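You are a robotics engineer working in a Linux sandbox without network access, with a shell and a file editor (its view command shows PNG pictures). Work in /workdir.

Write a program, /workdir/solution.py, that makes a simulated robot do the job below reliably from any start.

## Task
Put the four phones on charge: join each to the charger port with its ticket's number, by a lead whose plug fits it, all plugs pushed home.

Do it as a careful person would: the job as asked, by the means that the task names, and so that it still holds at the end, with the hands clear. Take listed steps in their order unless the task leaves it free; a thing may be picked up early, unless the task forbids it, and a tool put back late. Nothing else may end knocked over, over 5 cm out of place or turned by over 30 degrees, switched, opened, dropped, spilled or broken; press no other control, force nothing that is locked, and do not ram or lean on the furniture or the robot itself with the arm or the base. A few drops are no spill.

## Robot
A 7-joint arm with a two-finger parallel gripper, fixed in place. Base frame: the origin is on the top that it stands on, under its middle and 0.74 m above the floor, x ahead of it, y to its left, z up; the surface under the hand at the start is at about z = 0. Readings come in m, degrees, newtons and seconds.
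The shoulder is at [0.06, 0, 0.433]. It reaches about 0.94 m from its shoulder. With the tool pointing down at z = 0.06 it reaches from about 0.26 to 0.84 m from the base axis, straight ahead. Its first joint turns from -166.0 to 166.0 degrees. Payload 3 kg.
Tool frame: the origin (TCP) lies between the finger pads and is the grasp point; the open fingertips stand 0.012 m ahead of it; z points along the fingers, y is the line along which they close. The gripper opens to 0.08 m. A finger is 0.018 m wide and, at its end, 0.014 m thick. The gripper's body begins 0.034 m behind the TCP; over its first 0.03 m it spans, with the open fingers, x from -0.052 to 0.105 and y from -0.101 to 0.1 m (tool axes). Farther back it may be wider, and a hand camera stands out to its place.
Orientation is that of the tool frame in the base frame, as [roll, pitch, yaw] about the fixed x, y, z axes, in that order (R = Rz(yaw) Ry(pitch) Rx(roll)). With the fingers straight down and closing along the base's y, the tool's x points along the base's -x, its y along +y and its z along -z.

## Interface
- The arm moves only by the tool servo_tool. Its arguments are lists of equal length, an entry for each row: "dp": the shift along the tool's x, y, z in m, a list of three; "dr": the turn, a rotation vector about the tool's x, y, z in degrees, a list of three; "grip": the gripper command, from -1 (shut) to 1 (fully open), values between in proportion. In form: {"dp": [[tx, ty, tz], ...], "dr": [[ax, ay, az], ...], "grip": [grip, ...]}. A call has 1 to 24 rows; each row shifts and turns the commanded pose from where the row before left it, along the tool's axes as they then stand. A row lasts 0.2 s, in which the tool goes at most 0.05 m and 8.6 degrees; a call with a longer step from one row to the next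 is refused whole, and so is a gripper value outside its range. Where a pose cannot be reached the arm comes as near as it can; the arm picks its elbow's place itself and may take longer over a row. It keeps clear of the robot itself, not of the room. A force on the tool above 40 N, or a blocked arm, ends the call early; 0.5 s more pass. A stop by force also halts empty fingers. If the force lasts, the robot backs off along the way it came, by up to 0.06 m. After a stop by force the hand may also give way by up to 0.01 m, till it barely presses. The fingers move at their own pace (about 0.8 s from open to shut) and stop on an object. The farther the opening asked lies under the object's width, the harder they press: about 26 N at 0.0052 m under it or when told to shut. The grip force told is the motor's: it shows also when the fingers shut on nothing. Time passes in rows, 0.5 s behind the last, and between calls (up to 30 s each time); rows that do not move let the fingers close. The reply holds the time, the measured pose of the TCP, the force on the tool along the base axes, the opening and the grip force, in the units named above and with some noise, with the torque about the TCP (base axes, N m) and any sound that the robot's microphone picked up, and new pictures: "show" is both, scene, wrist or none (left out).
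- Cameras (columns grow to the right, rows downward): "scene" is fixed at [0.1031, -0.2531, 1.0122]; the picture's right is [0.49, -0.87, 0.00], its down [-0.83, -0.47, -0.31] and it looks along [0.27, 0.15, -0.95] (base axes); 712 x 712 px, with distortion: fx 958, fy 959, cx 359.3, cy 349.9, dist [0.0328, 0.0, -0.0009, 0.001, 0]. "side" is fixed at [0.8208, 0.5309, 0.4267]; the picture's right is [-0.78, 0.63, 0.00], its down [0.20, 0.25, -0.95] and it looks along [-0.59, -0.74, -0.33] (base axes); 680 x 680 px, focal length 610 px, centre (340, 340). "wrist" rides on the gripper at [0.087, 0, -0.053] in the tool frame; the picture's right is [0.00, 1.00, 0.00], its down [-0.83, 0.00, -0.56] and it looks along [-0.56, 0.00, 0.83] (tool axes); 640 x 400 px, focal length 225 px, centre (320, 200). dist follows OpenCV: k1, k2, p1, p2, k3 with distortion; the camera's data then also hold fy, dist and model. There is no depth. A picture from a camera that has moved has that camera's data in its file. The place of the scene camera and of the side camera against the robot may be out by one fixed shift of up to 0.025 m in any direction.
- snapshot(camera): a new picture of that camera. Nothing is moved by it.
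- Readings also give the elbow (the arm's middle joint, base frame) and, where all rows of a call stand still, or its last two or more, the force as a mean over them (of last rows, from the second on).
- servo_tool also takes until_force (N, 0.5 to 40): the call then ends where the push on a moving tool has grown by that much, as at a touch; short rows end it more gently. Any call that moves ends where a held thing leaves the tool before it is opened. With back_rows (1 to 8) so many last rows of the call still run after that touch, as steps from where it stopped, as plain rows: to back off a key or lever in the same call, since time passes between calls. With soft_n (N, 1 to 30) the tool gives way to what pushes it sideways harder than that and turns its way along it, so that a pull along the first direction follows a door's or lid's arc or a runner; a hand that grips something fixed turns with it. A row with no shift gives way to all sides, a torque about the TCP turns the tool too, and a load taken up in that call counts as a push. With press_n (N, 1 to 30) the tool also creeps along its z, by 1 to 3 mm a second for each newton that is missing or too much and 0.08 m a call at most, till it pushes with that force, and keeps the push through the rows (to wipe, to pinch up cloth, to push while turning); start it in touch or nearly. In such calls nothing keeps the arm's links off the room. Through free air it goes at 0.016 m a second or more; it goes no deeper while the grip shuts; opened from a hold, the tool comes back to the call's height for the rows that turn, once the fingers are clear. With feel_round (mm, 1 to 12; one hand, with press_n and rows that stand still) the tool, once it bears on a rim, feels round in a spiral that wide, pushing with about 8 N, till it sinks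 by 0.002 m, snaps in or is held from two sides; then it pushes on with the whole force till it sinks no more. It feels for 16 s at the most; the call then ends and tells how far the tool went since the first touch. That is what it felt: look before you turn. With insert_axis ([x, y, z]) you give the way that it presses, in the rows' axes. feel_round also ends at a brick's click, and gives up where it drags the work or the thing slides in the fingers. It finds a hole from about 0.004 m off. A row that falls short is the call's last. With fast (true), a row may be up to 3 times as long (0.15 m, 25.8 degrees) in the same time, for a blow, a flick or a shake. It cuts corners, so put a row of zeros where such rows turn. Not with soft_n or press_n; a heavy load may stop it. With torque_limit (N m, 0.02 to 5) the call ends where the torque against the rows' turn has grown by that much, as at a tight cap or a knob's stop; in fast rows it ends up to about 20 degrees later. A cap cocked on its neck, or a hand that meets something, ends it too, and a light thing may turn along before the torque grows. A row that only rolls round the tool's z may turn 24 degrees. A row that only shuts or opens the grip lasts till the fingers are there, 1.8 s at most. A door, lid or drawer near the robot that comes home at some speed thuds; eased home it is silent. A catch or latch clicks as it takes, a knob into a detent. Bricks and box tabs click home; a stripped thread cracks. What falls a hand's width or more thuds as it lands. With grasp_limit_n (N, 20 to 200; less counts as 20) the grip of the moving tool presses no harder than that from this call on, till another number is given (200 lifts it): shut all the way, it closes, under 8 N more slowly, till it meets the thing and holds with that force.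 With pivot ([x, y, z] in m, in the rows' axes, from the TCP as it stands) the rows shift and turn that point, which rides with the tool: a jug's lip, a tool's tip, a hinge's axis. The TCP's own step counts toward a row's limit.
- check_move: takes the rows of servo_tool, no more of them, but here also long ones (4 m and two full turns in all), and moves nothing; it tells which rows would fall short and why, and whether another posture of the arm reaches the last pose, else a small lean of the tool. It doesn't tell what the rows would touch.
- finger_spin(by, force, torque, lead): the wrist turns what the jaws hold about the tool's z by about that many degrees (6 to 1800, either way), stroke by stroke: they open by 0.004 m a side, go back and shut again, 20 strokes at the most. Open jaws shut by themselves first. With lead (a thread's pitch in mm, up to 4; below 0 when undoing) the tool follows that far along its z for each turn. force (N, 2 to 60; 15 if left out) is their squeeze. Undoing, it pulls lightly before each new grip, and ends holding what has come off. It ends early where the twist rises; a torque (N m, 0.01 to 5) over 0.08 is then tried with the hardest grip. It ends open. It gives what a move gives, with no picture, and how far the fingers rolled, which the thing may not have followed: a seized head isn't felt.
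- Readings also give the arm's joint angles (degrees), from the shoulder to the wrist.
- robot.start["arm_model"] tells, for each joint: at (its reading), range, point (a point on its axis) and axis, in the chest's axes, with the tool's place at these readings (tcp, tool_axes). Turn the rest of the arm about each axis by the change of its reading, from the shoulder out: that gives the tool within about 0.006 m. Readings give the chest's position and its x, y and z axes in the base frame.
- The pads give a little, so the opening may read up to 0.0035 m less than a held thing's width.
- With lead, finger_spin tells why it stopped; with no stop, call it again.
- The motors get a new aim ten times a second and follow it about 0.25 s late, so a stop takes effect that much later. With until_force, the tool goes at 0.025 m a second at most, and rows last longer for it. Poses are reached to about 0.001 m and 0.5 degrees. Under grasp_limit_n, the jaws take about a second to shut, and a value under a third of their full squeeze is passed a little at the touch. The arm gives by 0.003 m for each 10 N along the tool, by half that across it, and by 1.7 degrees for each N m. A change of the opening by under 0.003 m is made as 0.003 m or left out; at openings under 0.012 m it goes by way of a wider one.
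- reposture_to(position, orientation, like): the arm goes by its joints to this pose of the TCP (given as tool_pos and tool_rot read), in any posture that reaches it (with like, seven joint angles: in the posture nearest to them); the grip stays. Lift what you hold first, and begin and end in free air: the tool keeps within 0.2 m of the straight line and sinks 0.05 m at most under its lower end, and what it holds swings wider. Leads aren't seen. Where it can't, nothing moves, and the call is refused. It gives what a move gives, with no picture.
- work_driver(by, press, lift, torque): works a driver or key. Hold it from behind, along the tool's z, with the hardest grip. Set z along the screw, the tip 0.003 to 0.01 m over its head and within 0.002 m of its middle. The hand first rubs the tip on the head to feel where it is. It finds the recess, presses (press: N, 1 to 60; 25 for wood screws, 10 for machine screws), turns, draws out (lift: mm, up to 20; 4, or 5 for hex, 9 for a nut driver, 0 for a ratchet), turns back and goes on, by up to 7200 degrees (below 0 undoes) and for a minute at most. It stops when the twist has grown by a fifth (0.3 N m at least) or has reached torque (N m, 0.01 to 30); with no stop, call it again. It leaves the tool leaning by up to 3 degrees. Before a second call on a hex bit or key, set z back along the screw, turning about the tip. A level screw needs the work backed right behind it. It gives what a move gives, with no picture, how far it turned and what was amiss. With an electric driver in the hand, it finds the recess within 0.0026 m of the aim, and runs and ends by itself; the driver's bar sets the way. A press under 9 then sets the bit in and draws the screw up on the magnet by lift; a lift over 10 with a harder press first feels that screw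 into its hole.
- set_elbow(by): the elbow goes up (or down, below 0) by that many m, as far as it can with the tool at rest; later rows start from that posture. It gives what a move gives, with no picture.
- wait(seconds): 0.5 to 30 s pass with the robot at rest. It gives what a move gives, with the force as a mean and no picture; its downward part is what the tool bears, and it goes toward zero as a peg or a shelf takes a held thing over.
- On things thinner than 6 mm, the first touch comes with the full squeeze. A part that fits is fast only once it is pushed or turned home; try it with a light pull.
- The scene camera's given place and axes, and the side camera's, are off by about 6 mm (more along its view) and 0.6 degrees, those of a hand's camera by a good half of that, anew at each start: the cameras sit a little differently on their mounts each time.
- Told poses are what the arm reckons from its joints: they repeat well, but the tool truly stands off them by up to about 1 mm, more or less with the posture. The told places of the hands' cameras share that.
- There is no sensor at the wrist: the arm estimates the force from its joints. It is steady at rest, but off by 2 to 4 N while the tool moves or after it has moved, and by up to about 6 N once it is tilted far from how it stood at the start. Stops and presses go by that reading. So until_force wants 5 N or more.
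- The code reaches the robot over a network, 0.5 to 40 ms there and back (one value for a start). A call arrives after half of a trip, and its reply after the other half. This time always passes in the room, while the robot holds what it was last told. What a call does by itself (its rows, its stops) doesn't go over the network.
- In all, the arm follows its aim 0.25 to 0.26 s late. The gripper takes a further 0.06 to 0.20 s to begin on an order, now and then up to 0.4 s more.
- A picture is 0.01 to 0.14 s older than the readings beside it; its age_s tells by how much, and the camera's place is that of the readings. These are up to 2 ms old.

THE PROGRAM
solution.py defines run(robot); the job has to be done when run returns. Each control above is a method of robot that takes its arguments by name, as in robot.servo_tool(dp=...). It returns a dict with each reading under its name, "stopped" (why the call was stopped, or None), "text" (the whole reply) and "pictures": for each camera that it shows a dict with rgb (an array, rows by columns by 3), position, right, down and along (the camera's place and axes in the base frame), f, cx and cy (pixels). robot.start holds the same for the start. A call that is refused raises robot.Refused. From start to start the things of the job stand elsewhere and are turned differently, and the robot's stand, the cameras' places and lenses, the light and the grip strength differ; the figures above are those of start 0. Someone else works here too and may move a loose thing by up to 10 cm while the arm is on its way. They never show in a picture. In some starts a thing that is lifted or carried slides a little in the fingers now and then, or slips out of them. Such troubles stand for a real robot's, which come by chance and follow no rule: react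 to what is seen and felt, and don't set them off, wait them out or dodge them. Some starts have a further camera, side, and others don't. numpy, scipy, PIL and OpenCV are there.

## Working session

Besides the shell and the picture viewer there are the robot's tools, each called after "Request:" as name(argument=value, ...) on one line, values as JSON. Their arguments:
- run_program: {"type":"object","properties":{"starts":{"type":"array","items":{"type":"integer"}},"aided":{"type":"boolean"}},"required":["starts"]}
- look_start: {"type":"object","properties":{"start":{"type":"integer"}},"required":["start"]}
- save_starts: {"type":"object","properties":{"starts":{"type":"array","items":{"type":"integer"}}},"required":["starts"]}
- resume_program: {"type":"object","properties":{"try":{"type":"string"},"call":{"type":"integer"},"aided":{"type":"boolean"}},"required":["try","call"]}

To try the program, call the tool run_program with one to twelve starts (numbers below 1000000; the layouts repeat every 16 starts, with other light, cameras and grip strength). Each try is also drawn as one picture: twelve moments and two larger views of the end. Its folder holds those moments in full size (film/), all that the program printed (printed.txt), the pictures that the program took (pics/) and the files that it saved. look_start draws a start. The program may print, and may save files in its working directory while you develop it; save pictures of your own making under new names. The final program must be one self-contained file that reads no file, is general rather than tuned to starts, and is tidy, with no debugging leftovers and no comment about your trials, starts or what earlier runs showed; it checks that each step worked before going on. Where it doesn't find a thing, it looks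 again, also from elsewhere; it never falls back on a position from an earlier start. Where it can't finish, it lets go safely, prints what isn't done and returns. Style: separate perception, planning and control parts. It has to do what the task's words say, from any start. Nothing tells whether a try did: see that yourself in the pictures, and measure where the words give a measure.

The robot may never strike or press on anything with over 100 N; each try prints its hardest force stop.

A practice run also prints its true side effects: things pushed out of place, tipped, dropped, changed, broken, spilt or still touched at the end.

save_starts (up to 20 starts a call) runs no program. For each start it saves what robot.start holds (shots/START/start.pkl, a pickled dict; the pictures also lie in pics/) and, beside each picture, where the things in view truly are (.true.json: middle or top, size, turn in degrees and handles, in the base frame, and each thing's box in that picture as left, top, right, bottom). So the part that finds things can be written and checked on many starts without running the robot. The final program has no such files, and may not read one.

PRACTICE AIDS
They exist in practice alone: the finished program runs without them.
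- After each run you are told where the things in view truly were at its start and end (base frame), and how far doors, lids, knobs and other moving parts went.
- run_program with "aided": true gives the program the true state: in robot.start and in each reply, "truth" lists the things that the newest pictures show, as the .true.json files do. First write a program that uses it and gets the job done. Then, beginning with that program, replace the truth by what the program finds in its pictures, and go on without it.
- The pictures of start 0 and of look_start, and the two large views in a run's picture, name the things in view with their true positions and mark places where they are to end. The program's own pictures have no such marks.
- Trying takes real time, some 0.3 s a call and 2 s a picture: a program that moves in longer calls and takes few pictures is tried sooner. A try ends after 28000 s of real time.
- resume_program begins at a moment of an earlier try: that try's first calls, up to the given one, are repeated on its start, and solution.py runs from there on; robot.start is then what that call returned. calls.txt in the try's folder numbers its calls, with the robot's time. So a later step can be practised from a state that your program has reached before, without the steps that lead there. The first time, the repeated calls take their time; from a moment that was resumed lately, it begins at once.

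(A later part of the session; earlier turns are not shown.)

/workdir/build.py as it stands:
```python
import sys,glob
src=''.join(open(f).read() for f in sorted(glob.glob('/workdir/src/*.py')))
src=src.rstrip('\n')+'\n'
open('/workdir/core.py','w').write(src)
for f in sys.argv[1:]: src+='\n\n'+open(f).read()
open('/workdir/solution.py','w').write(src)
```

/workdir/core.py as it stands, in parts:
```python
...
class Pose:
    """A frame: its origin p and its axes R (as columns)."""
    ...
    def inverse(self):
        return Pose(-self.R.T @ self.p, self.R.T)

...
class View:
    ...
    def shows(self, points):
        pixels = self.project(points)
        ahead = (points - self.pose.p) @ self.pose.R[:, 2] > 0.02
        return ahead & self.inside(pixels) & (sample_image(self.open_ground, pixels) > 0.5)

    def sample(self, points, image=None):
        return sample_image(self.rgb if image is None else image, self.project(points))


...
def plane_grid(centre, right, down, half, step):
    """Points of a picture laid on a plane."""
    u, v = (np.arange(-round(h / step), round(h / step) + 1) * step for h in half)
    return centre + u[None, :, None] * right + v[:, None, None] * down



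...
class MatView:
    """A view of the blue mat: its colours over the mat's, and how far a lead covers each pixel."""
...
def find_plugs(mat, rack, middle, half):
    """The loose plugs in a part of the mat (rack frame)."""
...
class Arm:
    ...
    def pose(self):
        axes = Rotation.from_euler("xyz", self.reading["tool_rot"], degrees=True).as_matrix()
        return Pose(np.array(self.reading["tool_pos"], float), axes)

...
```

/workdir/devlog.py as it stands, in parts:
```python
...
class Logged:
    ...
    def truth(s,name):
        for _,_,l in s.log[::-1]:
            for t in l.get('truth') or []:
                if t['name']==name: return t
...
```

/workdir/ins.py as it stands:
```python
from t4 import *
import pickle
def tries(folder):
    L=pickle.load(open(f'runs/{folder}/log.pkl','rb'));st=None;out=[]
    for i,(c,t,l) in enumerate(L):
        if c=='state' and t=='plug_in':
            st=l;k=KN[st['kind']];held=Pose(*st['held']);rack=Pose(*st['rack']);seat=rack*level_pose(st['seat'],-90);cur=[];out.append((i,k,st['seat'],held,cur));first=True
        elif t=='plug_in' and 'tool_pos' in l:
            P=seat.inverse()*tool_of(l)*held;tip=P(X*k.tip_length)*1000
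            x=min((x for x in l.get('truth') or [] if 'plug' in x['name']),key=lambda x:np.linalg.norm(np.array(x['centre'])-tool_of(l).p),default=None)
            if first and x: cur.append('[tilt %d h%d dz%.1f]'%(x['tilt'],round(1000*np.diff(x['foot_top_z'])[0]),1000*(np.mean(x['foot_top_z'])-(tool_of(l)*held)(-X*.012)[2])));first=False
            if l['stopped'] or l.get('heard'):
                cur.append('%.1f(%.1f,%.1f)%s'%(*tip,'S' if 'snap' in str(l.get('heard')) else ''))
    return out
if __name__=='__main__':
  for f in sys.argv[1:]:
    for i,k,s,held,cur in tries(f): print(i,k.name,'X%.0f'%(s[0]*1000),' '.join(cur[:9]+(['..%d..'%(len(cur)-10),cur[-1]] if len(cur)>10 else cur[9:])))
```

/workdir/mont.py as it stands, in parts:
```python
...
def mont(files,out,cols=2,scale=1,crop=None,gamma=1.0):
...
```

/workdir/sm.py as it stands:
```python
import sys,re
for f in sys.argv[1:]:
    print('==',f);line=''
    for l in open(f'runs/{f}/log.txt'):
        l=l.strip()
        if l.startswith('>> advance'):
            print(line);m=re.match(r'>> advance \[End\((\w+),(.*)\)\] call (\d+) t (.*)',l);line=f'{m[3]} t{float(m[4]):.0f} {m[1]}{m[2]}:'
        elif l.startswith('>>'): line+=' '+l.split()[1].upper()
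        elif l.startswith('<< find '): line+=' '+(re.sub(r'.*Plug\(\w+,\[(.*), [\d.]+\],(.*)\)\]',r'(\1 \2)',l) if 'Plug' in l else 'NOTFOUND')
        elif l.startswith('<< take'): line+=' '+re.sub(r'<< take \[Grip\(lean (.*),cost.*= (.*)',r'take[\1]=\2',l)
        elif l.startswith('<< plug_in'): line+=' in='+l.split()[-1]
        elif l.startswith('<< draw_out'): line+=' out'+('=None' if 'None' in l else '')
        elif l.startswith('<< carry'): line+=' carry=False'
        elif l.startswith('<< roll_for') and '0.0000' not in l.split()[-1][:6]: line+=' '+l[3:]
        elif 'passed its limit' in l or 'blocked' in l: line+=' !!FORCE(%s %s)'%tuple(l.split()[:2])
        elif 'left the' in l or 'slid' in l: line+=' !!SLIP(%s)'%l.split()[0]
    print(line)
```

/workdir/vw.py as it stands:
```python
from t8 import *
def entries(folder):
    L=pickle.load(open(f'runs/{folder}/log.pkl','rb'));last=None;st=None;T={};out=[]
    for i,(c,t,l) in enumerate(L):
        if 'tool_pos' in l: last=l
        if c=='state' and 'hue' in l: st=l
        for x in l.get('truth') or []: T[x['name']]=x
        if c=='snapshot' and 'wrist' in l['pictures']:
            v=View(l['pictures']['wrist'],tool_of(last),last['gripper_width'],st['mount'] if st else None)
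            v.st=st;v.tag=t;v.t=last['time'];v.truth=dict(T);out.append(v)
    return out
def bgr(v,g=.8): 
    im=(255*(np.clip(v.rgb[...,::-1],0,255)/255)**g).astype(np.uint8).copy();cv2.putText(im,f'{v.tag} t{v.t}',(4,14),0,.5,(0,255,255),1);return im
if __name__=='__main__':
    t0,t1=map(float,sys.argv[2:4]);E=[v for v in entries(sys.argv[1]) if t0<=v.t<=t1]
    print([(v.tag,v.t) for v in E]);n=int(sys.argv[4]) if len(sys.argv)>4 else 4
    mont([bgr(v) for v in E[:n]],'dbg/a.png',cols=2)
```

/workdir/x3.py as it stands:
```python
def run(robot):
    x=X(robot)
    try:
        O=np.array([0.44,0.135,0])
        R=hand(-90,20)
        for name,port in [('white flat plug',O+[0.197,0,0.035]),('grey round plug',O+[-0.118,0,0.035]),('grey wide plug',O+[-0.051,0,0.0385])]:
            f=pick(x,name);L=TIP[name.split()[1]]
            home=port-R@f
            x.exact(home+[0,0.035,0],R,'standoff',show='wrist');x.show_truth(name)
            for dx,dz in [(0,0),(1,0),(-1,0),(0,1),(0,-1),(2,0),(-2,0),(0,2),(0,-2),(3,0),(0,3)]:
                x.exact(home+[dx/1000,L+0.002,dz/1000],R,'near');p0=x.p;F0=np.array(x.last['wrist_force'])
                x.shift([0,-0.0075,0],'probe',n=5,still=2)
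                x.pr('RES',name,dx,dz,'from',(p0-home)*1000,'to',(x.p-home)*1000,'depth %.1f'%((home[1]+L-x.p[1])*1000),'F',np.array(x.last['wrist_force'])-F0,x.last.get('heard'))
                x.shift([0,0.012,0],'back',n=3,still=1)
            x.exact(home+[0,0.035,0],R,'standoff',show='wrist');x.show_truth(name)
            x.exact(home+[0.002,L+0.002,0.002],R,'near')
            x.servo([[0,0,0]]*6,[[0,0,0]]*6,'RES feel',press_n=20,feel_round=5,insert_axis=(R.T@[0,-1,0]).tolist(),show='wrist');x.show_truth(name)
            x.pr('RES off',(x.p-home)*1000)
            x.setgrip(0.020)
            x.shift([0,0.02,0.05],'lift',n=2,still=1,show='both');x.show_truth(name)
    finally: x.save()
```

View /workdir/start0/pics/000_scene.png

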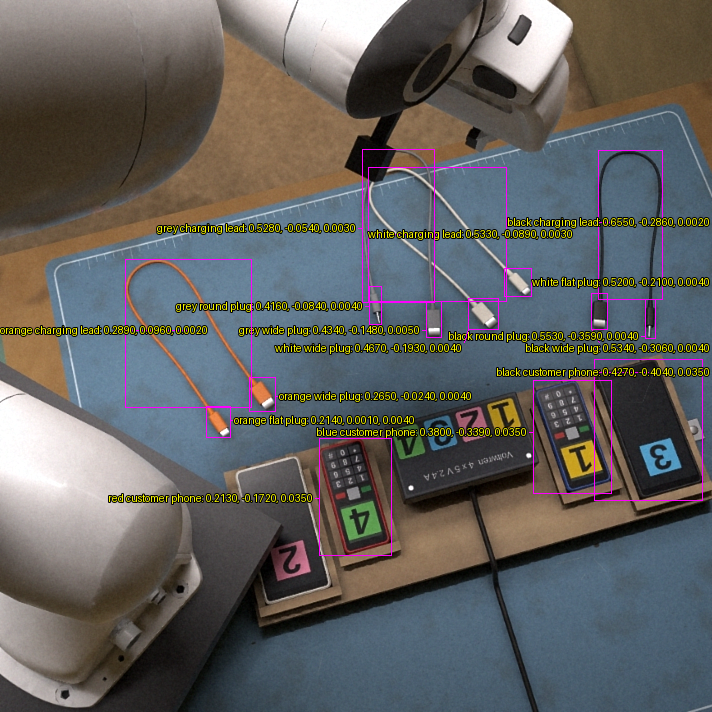

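```bash
cd /workdir && cat t4.py t8.py t6.py data.py | head -150; ls runs; nproc; python3 sm.py 010_start20 010_start19 010_start16; python3 ins.py 010_start20 010_start19 010_start16
```

```text
from data import *
import time,sys
np.set_printoptions(precision=2,suppress=True,linewidth=200)
KN={k.name:k for k in KINDS}
def true_plug(t):
    k=KN[t['name'].split()[1]];P=level_pose(t['centre'],t['yaw']+90)
    return P.shifted(P.R[:,0]*((TAIL_LENGTH+k.tip_length)/2-k.tip_length))
def report(plugs,v,tag,T):
    for p in plugs:
        n,t=min(T.items(),key=lambda e:np.linalg.norm(np.array(e[1]['centre'])-p.middle))
        tp=true_plug(t);e=tp.inverse()*p.pose
        ok=np.linalg.norm(e.p)<.012
        print(tag,n[:-5] if ok else 'FALSE',p.kind.name,'' if not ok or p.kind.name in n else 'WRONGKIND',e.p[:2]*1000,'%.0f'%heading_of(e.R[:,0]),'q %.2f'%p.quality,'%.2f'%p.dbg[0],p.dbg[1])
if __name__=='__main__':
  for s in map(int,sys.argv[1:]):
    V,rack,mount=calibrated(s);hue=mat_hue([V['S1'],V['S2']],rack)
    T={n:t for n,t in list(V.values())[-1].truth.items() if 'plug' in n}
    for k,x in (('S1',-.10),('S2',.16)):
        t=time.time();m=MatView(V[k],hue);ps=find_plugs(m,rack,(x,.12),(.24,.16));report(ps,V[k],f'{s} {k}',T)
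    print('%.1fs'%(time.time()-t))
from t7 import *
import pickle
def helds(folder):
    L=pickle.load(open(f'runs/{folder}/log.pkl','rb'));last=None;st=None;out=[]
    for i,(c,t,l) in enumerate(L):
        if 'tool_pos' in l: last=l
        if c=='state' and t=='measure_held': st=l
        if c=='snapshot' and t=='measure_held':
            v=View(l['pictures']['wrist'],tool_of(last),last['gripper_width'],st['mount'])
            out.append((i,v,st,l.get('truth')))
    return out
def crop(v,P,kind,z=4):
    c=v.project(P(-X*.008));x0,y0=int(c[0])-45,int(c[1])-45
    im=v.rgb[y0:y0+90,x0:x0+90][...,::-1]
    im=np.clip(255*(im/np.percentile(im,98))**.7,0,255).astype(np.uint8)
    im=cv2.resize(im,None,fx=z,fy=z,interpolation=cv2.INTER_CUBIC)
    return im,lambda pts:((v.project(pts)-(x0,y0)+.5)*z-.5)
def draw(im,f,P,k,col):
    for pts in ([(0,-k.width/2,0),(0,k.width/2,0),(-.022,k.width/2,0),(-.022,-k.width/2,0)],[(0,-k.tip_width/2,0),(k.tip_length,-k.tip_width/2,0),(k.tip_length,k.tip_width/2,0),(0,k.tip_width/2,0)]):
        cv2.polylines(im,[np.round(f(P(pts))*16).astype(np.int32)],True,col,1,cv2.LINE_AA,4)
if __name__=='__main__':
    H=helds(sys.argv[1]);ims=[]
    for j in map(int,sys.argv[2:]):
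        i,v,st,T=H[j];k=KN[st['kind']];held=Pose(*st['held'])
        m=MatView(v,st['hue']);p=fit_plug(m,k,v.tool*held,(0.002,0.001,0,0,0,0))
        im,f=crop(v,v.tool*held,k);raw=im.copy();draw(im,f,p.pose,k,(0,0,255))
        print(j,i,k.name,held.p*1000,(v.tool.inverse()*p.pose).p*1000,'q %.2f'%p.quality,st['mount'][:3]*1000,np.degrees(st['mount'][3:]))
        ims+=[np.vstack([raw,im])]
    print(len(H))
    mont(ims,'dbg/a.png',cols=len(ims))
from t4 import *
for s in map(int,sys.argv[1:]):
    V,rack,mount=calibrated(s);hue=mat_hue([V['S1'],V['S2']],rack)
    T={n:t for n,t in list(V.values())[-1].truth.items() if 'plug' in n}
    for k,v in V.items():
        if k in 'ABCDE': continue
        c=rack.inverse()(v.pose.p);half=(.24,.16) if k[0]=='S' else (.09,.07)
        m=MatView(v,hue);ps=find_plugs(m,rack,c[:2]+(0,.02*(k[0]=='S')),half);o=f'{s} {k[:8]:8s}';fo=[]
        for p in ps:
            n,t=min(T.items(),key=lambda e:np.linalg.norm(np.array(e[1]['centre'])-p.middle))
            e=true_plug(t).inverse()*p.pose;ok=np.linalg.norm(e.p)<.007
            q=sorted(p.dbg[1]);fo.append(n if ok else '')
            nm=n[:2]+n.split()[1][0].upper() if ok else 'FALSE'+p.kind.name[0]
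            if k[0]=='S' or not ok or p.kind.name not in n or p.quality<.9: o+=f' {nm}{"" if not ok or p.kind.name in n else "WRONG"}:{p.quality*100:.0f}/{q[-2]*100:.0f}({p.dbg[0]*100:.0f})'
        for n,t in T.items():
            tp=true_plug(t);cc=rack.inverse()(tp.p)
            if n not in fo and v.shows(tp(np.array([[.01,0,0],[-.03,0,0]]))).all() and (np.abs(cc[:2]-c[:2])<np.array(half)-.02).all(): o+=' MISS '+n
        if len(o)>12: print(o)
import pickle,numpy as np
from core import *
def tool_of(l): return Pose(np.array(l['tool_pos'],float),Rotation.from_euler('xyz',l['tool_rot'],degrees=True).as_matrix())
def load(folder,mount=None):
    L=pickle.load(open(f'runs/{folder}/log.pkl','rb'));out=[];last=None;T={}
    for name,tag,l in L:
        if 'tool_pos' in l: last=l
        for t in l.get('truth') or []: T[t['name']]=t
        p=(l.get('pictures') or {}).get('wrist')
        if p is not None and name!='start':
            v=View(p,tool_of(last),last['gripper_width'],mount);v.tag=tag;v.truth=dict(T);v.picture=p;out.append(v)
    return out
R7=[16,17,19,25,26,28]
def calibrated(s,run='007'):
    vs=load(f'{run}_start{s}');V={v.tag:v for v in vs}
    rack,mount,n,e=fit_rack([V[k] for k in 'ABCED'],spot_rack(V['A']))
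    for v in vs: v.pose=v.told.nudged(mount)
    return V,rack,mount
002_start4
003_start4
004_start4
005_start11
006_start11
007_start16
007_start17
007_start19
007_start25
007_start26
007_start28
008_start20
009_start16
009_start19
009_start20
009_start26
010_start16
010_start19
010_start20
011_start19
2
== 010_start20
 roll_for [phone 2] = -22.0000
29 t20 flat[14, -6]: (0.5385, 0.2505 -90,q0.93) take[8,h-90,along 0]=0.0009 in=True
63 t75 flat[14, -6]: out in=True
82 t101 wide[14, -6]: (0.456, 0.2238 -43,q0.94) take[8,h-43,along 0]=0.0012 in=True
111 t135 wide[11, -4]: (0.3723, 0.2085 -81,q0.97) take[20,h-81,along 0]=0.0010 in=True
137 t170 round[11, -4]: (0.3165, 0.1997 -79,q0.91) take[8,h-79,along 0]=0.0012 in=True
165 t207 wide[8, -5]: (0.6633, 0.2357 -94,q0.98) take[8,h-94,along 0]=0.0010 in=True
191 t236 round[8, -5]: (0.7162, 0.2301 -53,q0.97) take[8,h-53,along 0]=0.0012 in=True
220 t269 wide[10, -11]: (0.2574, 0.2916 -73,q0.97) take[8,h-73,along 0]=0.0012 in=True
246 t302 flat[10, -11]: (0.2074, 0.271 -137,q0.97) take[20,h-137,along 0]=0.0010 in=True
== 010_start19
 roll_for [phone 2] = -38.0000
39 t47 flat[14, -6]: (0.4635, 0.2061 -87,q0.94) !!FORCE(49 touch_mat) take[8,h-87,along 0]=0.0010 in=True
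73 t101 flat[14, -6]: out in=True
97 t130 wide[14, -6]: NOTFOUND TOW take[6,h-121,along 3]=None
133 t203 wide[14, -6]: NOTFOUND TOW take[6,h-121,along 3]=None
169 t285 wide[14, -6]: NOTFOUND TOW take[6,h-121,along 3]=None
205 t376 wide[14, -6]: NOTFOUND TOW take[6,h-120,along 5]=None
241 t461 wide[14, -6]: NOTFOUND TOW take[6,h-126,along 3]=0.0000
278 t547 wide[11, -4]: NOTFOUND TOW (0.2536, 0.1886 -114,q0.93) take[6,h13,along 3]=0.0000
323 t672 wide[11, -4]: NOTFOUND TOW NOTFOUND
371 t812 wide[11, -4]: NOTFOUND TOW NOTFOUND
422 t968 wide[11, -4]: NOTFOUND TOW NOTFOUND
470 t1116 wide[11, -4]: (0.2803, 0.1742 -135,q0.93) take[8,h-135,along 0]=0.0008 in=True
524 t1237 round[11, -4]: NOTFOUND TOW take[6,h58,along 9]=0.0002
560 t1322 round[11, -4]: NOTFOUND TOW take[6,h59,along 7]=None
594 t1401 round[11, -4]: NOTFOUND TOW take[6,h-131,along 9]=None
627 t1475 round[11, -4]: NOTFOUND TOW take[6,h59,along 9]=0.0000
661 t1550 round[11, -4]: NOTFOUND TOW take[6,h57,along 1]=0.0000
698 t1633 wide[6, -5]: (0.6621, 0.0892 -56,q0.97) TOW take[6,h-58,along 7]=0.0000
716 t1660 wide[6, -5]: (0.7122, 0.2606 -81,q0.98) take[8,h-81,along 0]=0.0009 in=False LAY_DOWN
789 t1743 wide[6, -5]: (0.5082, 0.1671 -94,q0.98) take[8,h-94,along 0]=0.0009 in=True
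839 t1798 round[6, -5]: (0.6452, 0.1747 -31,q0.97) take[8,h-31,along 0]=0.0008 in=True
867 t1834 wide[10, -12]: NOTFOUND TOW (0.2498, 0.2501 -110,q0.72) take[6,h94,along 17]=0.0002
906 t1928 wide[10, -12]: (0.3469, 0.2471 -151,q0.89) take[8,h-151,along 0]=0.0009 in=False LAY_DOWN
977 t2027 wide[10, -12]: (0.5454, 0.2134 -71,q0.98) !!FORCE(987 touch_mat) take[8,h-71,along 0]=0.0010 in=False LAY_DOWN
1047 t2104 wide[10, -12]: (0.3462, 0.2141 -112,q0.98) take[8,h-112,along 0]=0.0008 in=True
1079 t2147 flat[10, -12]: (0.2909, 0.3056 -176,q0.96) take[8,h-176,along 0]=0.0010 in=True
== 010_start16
 roll_for [phone 2] = -22.0000
29 t18 flat[14, -6]: (0.5217, -0.2093 -111,q0.96) take[8,h-111,along 0]=0.0009 in=True
59 t68 flat[14, -6]: out in=True
80 t94 wide[14, -6]: (0.4467, -0.1904 -97,q0.97) take[8,h-97,along 0]=0.0010 in=True
108 t128 wide[7, -5]: (0.5356, -0.3045 -158,q0.98) take[8,h-158,along 0]=0.0010 in=True
140 t165 round[7, -5]: (0.554, -0.3549 -112,q0.97) take[8,h-112,along 0]=0.0007 in=True
167 t198 wide[11, -4]: (0.4068, -0.1154 -158,q0.74) TOW take[6,h-157,along 9]=0.0000
184 t219 wide[11, -4]: (0.3588, -0.015 -148,q0.78) TOW take[6,h-151,along 7]=-0.0001
204 t253 wide[11, -4]: (0.4849, -0.0908 -125,q0.78) TOW take[6,h-124,along 3]=0.0002
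224 t291 wide[11, -4]: (0.5962, -0.1892 -102,q0.98) take[8,h-102,along 0]=0.0008 in=True
266 t341 round[11, -4]: NOTFOUND TOW take[6,h164,along 5]=0.0000
299 t432 round[11, -4]: NOTFOUND TOW !!FORCE(327 touch_mat) take[6,h165,along 5]=0.0001
332 t518 round[11, -4]: NOTFOUND TOW take[6,h167,along 5]=0.0000
365 t607 round[11, -4]: NOTFOUND TOW take[6,h165,along 7]=0.0000
398 t681 round[11, -4]: NOTFOUND TOW !!FORCE(426 touch_mat) take[6,h166,along 5]=0.0000
431 t758 wide[10, -12]: (0.2659, -0.0227 -115,q0.78) TOW take[6,h-114,along 3]=0.0000
448 t783 wide[10, -12]: (0.3713, 0.0046 -112,q0.88) take[8,h-112,along 0]=0.0004 in=True
493 t838 flat[10, -12]: (0.2164, -0.0019 -166,q0.97) take[32,h-166,along 0]=0.0009 in=True
28 flat X197 [tilt 90 h8 dz-0.4] 0.6(3.3,-0.1) -0.6(0.2,-0.1) 2.8(-0.5,0.0) 7.1(-0.9,0.4)S
57 flat X-197 [tilt 91 h8 dz0.5] 1.1(3.2,0.2) 3.0(0.4,-0.2) 7.8(0.7,-0.1)S
79 wide X17 [tilt 91 h9 dz0.7] 0.2(3.2,-0.3) 2.4(0.3,1.0) 9.7(0.1,0.8)S
105 wide X-51 [tilt 91 h9 dz-1.1] 0.6(3.4,0.0) 1.6(0.4,-0.1) 11.2(0.3,1.2)S
128 round X-118 [tilt 90 h9 dz0.1] 1.1(3.1,0.1) 9.6(0.2,-0.0) 15.2(0.5,-0.0)S
153 wide X51 [tilt 91 h8 dz-0.2] 0.1(2.7,0.1) 1.5(-0.2,0.0) 9.0(-0.0,0.2)S
176 round X118 [tilt 90 h9 dz0.0] 1.2(3.0,0.2) 9.8(-0.3,0.2) 15.2(0.0,0.1)S
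202 wide X-17 [tilt 90 h8 dz0.1] -0.6(3.4,-0.4) 0.7(0.4,0.4) 8.6(0.3,0.4)S
225 flat X196 [tilt 90 h7 dz-0.5] 0.3(3.6,-0.3) 0.8(-0.6,-0.1) 0.7(-0.7,-0.4) 1.6(1.7,-0.0) 6.6(1.1,-0.0)S
32 flat X197 [tilt 90 h7 dz-0.8] 0.9(3.2,-0.4) 1.4(0.5,0.6) 3.1(-1.4,0.1) 7.5(-0.6,0.2)S
60 flat X-197 [tilt 90 h8 dz0.1] -0.3(3.5,-0.1) 1.1(0.1,-0.1) 6.1(0.4,-0.2)S
367 wide X-51 [tilt 90 h9 dz-0.5] 0.7(3.0,0.1) 0.7(0.1,0.7) 2.4(-0.8,0.6) 9.9(-0.8,0.4)S
544 wide X51 [tilt 88 h11 dz0.4] 1.3(3.9,-0.2) 2.9(-0.2,0.9) 3.2(-0.3,0.9) 3.5(-0.3,0.9) 3.5(0.0,0.9) 2.0(-1.2,0.7) 1.3(1.2,-0.7) 1.2(0.3,-2.4) ..4.. 1.3(0.0,-3.3)
614 wide X51 [tilt 87 h11 dz0.6] 0.1(3.2,-0.5) -0.0(-0.1,0.6) -0.1(-0.7,0.3) 0.4(1.8,-0.5) 0.1(0.0,-1.8) 1.6(-0.1,0.5) 9.3(-0.1,0.7)S
661 round X118 [tilt 91 h9 dz-1.3] 1.3(3.7,-0.9) 2.2(-0.2,-0.2) 14.4(-0.2,0.8)S 14.4(-0.2,0.8) 14.4(-0.1,0.8)
718 wide X-17 [tilt 90 h8 dz-0.3] 0.8(3.0,-0.0) 0.6(-0.6,0.5) 0.5(-1.1,-0.0) 0.8(1.7,-0.6) 1.1(0.0,-0.9) 1.1(0.0,1.7) 0.8(-2.4,-0.3) 1.0(1.9,-0.4) ..4.. 5.9(0.1,-1.5)
782 wide X-17 [tilt 90 h12 dz1.2] 0.3(3.0,-0.4) 0.7(0.3,-0.5) 0.9(-1.3,-0.6) 0.5(1.2,-0.2) 0.1(-0.2,-0.9) 0.6(-0.2,1.4) 0.3(-2.1,0.3) 0.4(1.8,0.3) ..1.. 0.3(0.2,-3.3)
849 wide X-17 [tilt 84 h13 dz0.6] 0.2(3.0,-0.7) 1.3(-0.0,1.0) 7.0(-0.3,0.4) 9.0(-0.0,0.4)S
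878 flat X197 [tilt 90 h7 dz-0.8] 2.6(2.4,-0.0) 1.6(0.3,0.2) 2.7(-1.1,-0.9) 3.4(-0.2,-0.3) 3.4(-0.6,-0.2) 3.6(-0.5,-0.1) 1.6(1.6,-0.7) 1.7(0.4,-1.1) ..19.. 8.1(0.1,-1.4)S
28 flat X197 [tilt 90 h7 dz-0.4] 1.0(2.9,-0.8) 3.1(0.1,0.4) 7.7(-0.0,0.2)S
52 flat X-197 [tilt 91 h8 dz-0.1] -0.1(4.0,-0.1) 0.9(0.6,-0.6) 6.3(1.1,-0.6)S
77 wide X17 [tilt 92 h10 dz0.3] -0.0(3.3,-0.1) 1.8(0.0,-0.6) 9.4(-0.1,-0.3)S
102 wide X51 [tilt 90 h9 dz0.1] 0.9(3.2,-0.5) 0.4(-0.7,0.1) 2.3(-0.3,-0.0) 10.2(-0.2,0.0)S
131 round X118 [tilt 90 h9 dz-0.1] 1.3(3.1,-0.5) 10.6(-0.1,0.4) 15.5(-0.1,0.4)S
201 wide X-51 [tilt 90 h9 dz-0.3] -0.8(3.3,-0.1) -0.9(0.0,0.2) -0.2(-0.9,-0.5) -1.0(1.2,-0.6) 0.8(-0.0,-1.2) 6.1(0.1,-1.1)S 9.1(0.1,-1.6)
379 wide X-17 [tilt 90 h8 dz-0.4] 0.2(3.4,0.1) 1.0(-0.0,0.5) 0.4(-1.1,0.1) 0.1(1.3,-0.2) 2.3(0.0,-1.3) 4.1(0.0,-1.3) 7.9(-0.2,-1.0)S 10.2(-0.1,-0.8)
421 flat X197 [tilt 90 h8 dz-0.5] 1.3(3.1,0.1) 2.5(0.3,0.4) 7.8(-0.4,-0.0)S
```

```bash
cd /workdir && python3 build.py && cat > t15.py <<'EOF'
from vw import *
# crops around a named true plug in all 'find' views
def crops(folder,name,t0,t1,maxn=12,half=.06):
    ims=[]
    for v in entries(folder):
        if not(t0<=v.t<=t1) or v.tag not in('find','tow') or name not in v.truth: continue
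        c=np.array(v.truth[name]['centre']);rack=Pose(*v.st['rack'])
        if not v.shows(c[None])[0] or np.linalg.norm((v.pose.p-c)[:2])>.1: continue
        g=plane_grid(c,-rack.R[:,0]*-1,rack.R[:,1]*-1,(half,half),.0004)
        im=v.sample(g)[...,::-1];im=np.clip(255*(im/np.percentile(im,99))**.8,0,255).astype(np.uint8).copy()
        cv2.putText(im,'%s t%.0f h%.2f'%(v.tag,v.t,v.pose.p[2]),(2,12),0,.42,(0,255,255),1);ims.append(im)
    return ims[::max(1,int(np.ceil(len(ims)/maxn)))]
if __name__=='__main__':
    ims=crops('010_start16','grey round plug',330,760,5)+crops('010_start19','grey round plug',1230,1640,5)+crops('010_start19','grey wide plug',540,1120,5)
    mont(ims,'dbg/a.png',cols=5)
EOF
python3 t15.py
```

```text
(no output)
```

View /workdir/dbg/a.png

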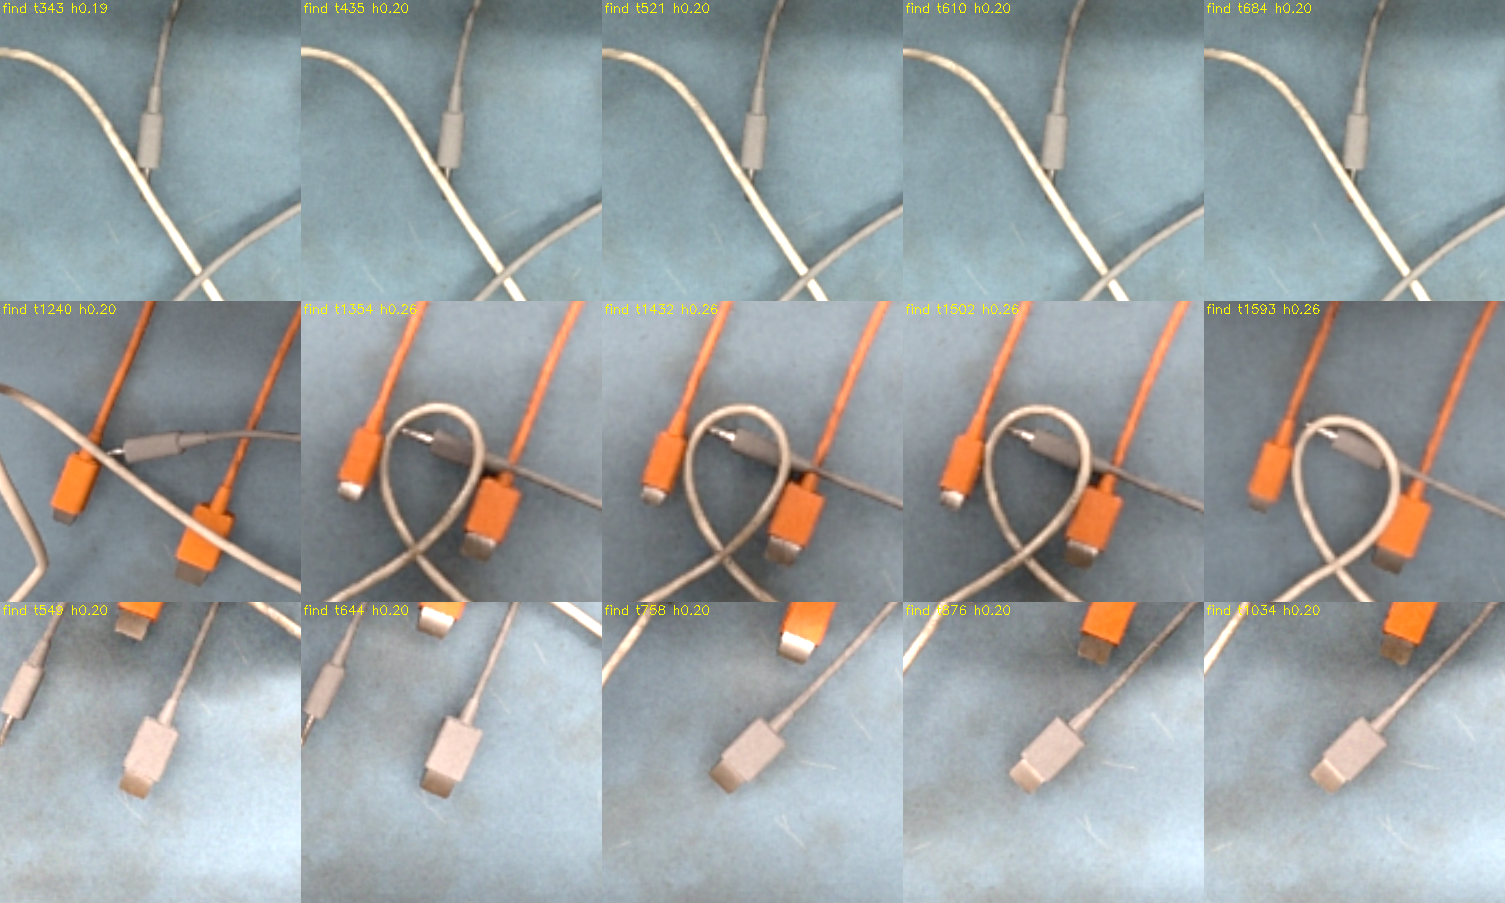

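```bash
cd /workdir && cat > t16.py <<'EOF'
from vw import *
import time
def show(folder,ts):
    for v in entries(folder):
        if int(round(v.t)) in ts and v.tag in('find','tow'):
            rack=Pose(*v.st['rack']);m=MatView(v,v.st['hue']);u=rack.inverse()(v.pose.p);t=time.time()
            ps=find_plugs(m,rack,u[:2],(.95*u[2],.7*u[2]));print(folder,v.t,'%.1fs'%(time.time()-t))
            T={n:t for n,t in v.truth.items() if 'plug' in n}
            for p in ps:
                n,t=min(T.items(),key=lambda e:np.linalg.norm(np.array(e[1]['centre'])-p.middle))
                print('   ',n,'d%.0f'%(1000*np.linalg.norm(np.array(t['centre'])-p.middle)),p.kind.name,'q%.2f'%p.quality,p.colour)
if __name__=='__main__':
    show('010_start19',(549,644,758,876,1034))
EOF
python3 t16.py; grep -n "find_leads" runs/010_start19/log.txt | tail -1 | cut -c1-300
```

```text
010_start19 549.0 9.1s
    grey round plug d5 round q0.94 [11.45 -4.26]
    white wide plug d6 flat q0.84 [14.41 -5.69]
    orange wide plug d2 wide q0.74 [ 11.14 -12.63]
010_start19 644.0 8.3s
    grey wide plug d2 wide q0.96 [11.2  -4.09]
    grey round plug d5 round q0.93 [11.67 -4.01]
    white wide plug d6 flat q0.84 [14.03 -5.8 ]
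    orange wide plug d2 wide q0.74 [ 10.65 -11.34]
010_start19 758.1 9.2s
    orange wide plug d2 wide q0.89 [ 10.56 -11.59]
    white wide plug d3 wide q0.87 [13.96 -5.85]
    orange flat plug d0 flat q0.72 [ 10.43 -12.11]
010_start19 875.9 10.2s
    orange wide plug d2 wide q0.92 [ 10.7 -12.9]
    white wide plug d3 wide q0.88 [14.02 -5.8 ]
010_start19 1034.2 8.3s
    orange wide plug d2 wide q0.92 [ 10.64 -13.17]
    white wide plug d3 wide q0.88 [14.05 -5.8 ]
22:<< find_leads  = [End(round,[6, -5]),End(flat,[10, -12]),End(flat,[14, -6]),End(round,[11, -4])]
```

```bash
cd /workdir && cat > t17.py <<'EOF'
from vw import *
def pair(folder,t,name,half=.07):
    v=[v for v in entries(folder) if int(round(v.t))==t and v.tag in('find','tow')][0]
    rack=Pose(*v.st['rack']);m=MatView(v,v.st['hue']);c=np.array(v.truth[name]['centre'])
    g=plane_grid(c,rack.R[:,0],-rack.R[:,1],(half,half),.0004)
    im=v.sample(g)[...,::-1].clip(0,255).astype(np.uint8);cov=np.clip(v.sample(g,m.cover)*200+30,0,255).astype(np.uint8)
    print(t,'hue',v.st['hue'],'rgb at plug',v.sample(c[None]),'beside',v.sample((c+rack.R[:,0]*.025)[None]),'cover',v.sample(c[None],m.cover))
    return [im,np.dstack([cov]*3)]
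if __name__=='__main__':
    ims=pair('010_start19',549,'grey wide plug')+pair('010_start19',876,'grey wide plug')+pair('010_start19',1240,'grey round plug')+pair('010_start16',343,'grey round plug')
    mont(ims,'dbg/a.png',cols=4)
EOF
python3 t17.py
```

```text
549 hue 0.12446057051420212 rgb at plug [[104.69  89.78  83.73]] beside [[80.21 89.09 93.15]] cover [0.74]
876 hue 0.12446057051420212 rgb at plug [[110.33  94.75  86.22]] beside [[83.38 88.22 92.38]] cover [0.75]
1240 hue 0.12446057051420212 rgb at plug [[127.45 110.51 100.67]] beside [[68.61 75.56 77.39]] cover [0.78]
343 hue 0.2129589021205902 rgb at plug [[101.73  94.44  86.19]] beside [[71.94 88.38 92.5 ]] cover [0.84]
```

View /workdir/dbg/a.png

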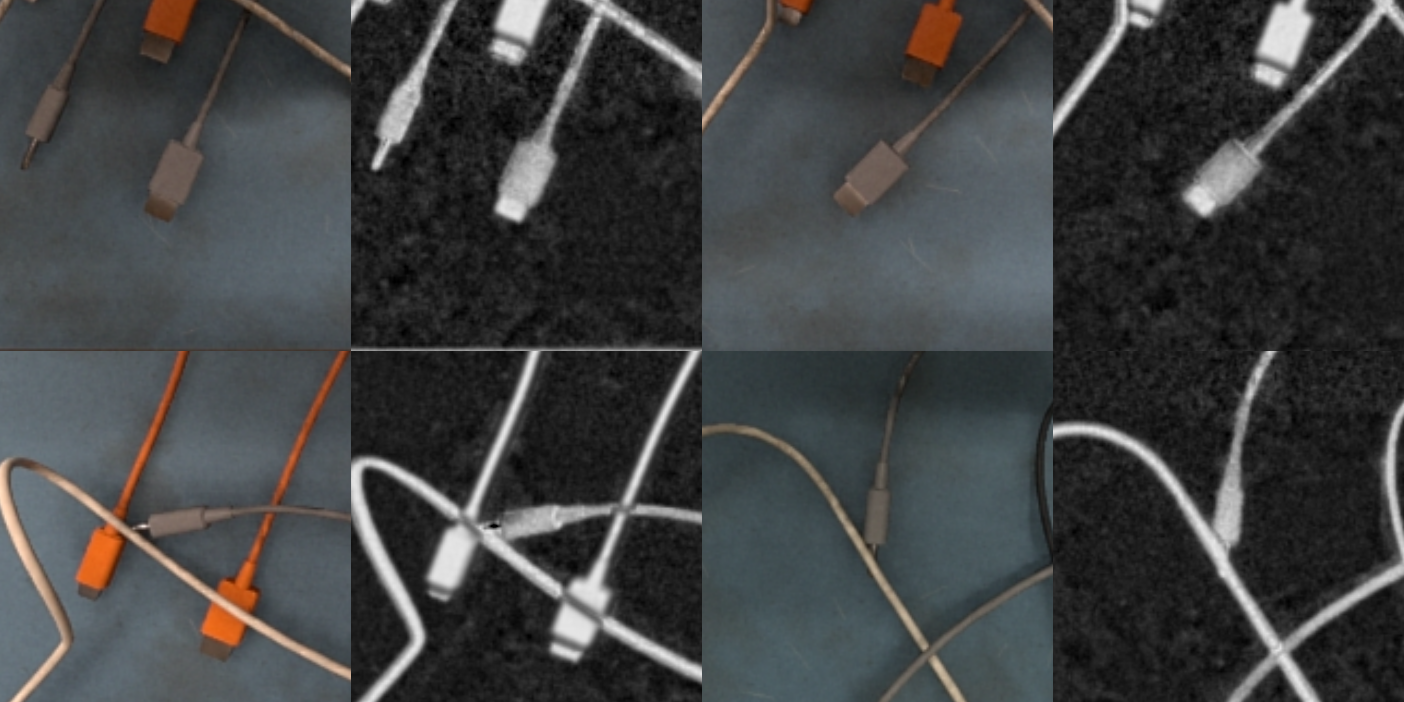

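```bash
cd /workdir && cat > t18.py <<'EOF'
from vw import *
def top(v,name=None,mid=(0.0,.13),half=(.26,.17),step=.001):
    rack=Pose(*v.st['rack']);c=rack((mid[0],mid[1],.003))
    g=plane_grid(c,rack.R[:,0],-rack.R[:,1],half,step)
    im=v.sample(g)[...,::-1]*v.shows(g)[...,None];im=np.clip(255*(im/np.percentile(im,99.5))**.8,0,255).astype(np.uint8).copy()
    if name and name in v.truth:
        q=rack.inverse()(np.array(v.truth[name]['centre']));cv2.circle(im,(int((q[0]-mid[0]+half[0])/step),int((mid[1]+half[1]-q[1])/step)),24,(0,0,255),1)
    cv2.putText(im,'%s t%.0f'%(v.tag,v.t),(2,12),0,.42,(0,255,255),1);return im
if __name__=='__main__':
    f,name=sys.argv[1:3];t0,t1=map(float,sys.argv[3:5]);tags=sys.argv[5].split(',') if len(sys.argv)>5 else ('find','tow')
    E=[v for v in entries(f) if t0<=v.t<=t1 and v.tag in tags];print(len(E));E=E[::max(1,int(np.ceil(len(E)/6)))]
    mont([top(v,name+' plug') for v in E],'dbg/a.png',cols=3)
EOF
python3 t18.py 010_start16 'grey wide' 195 345 find
```

```text
7
```

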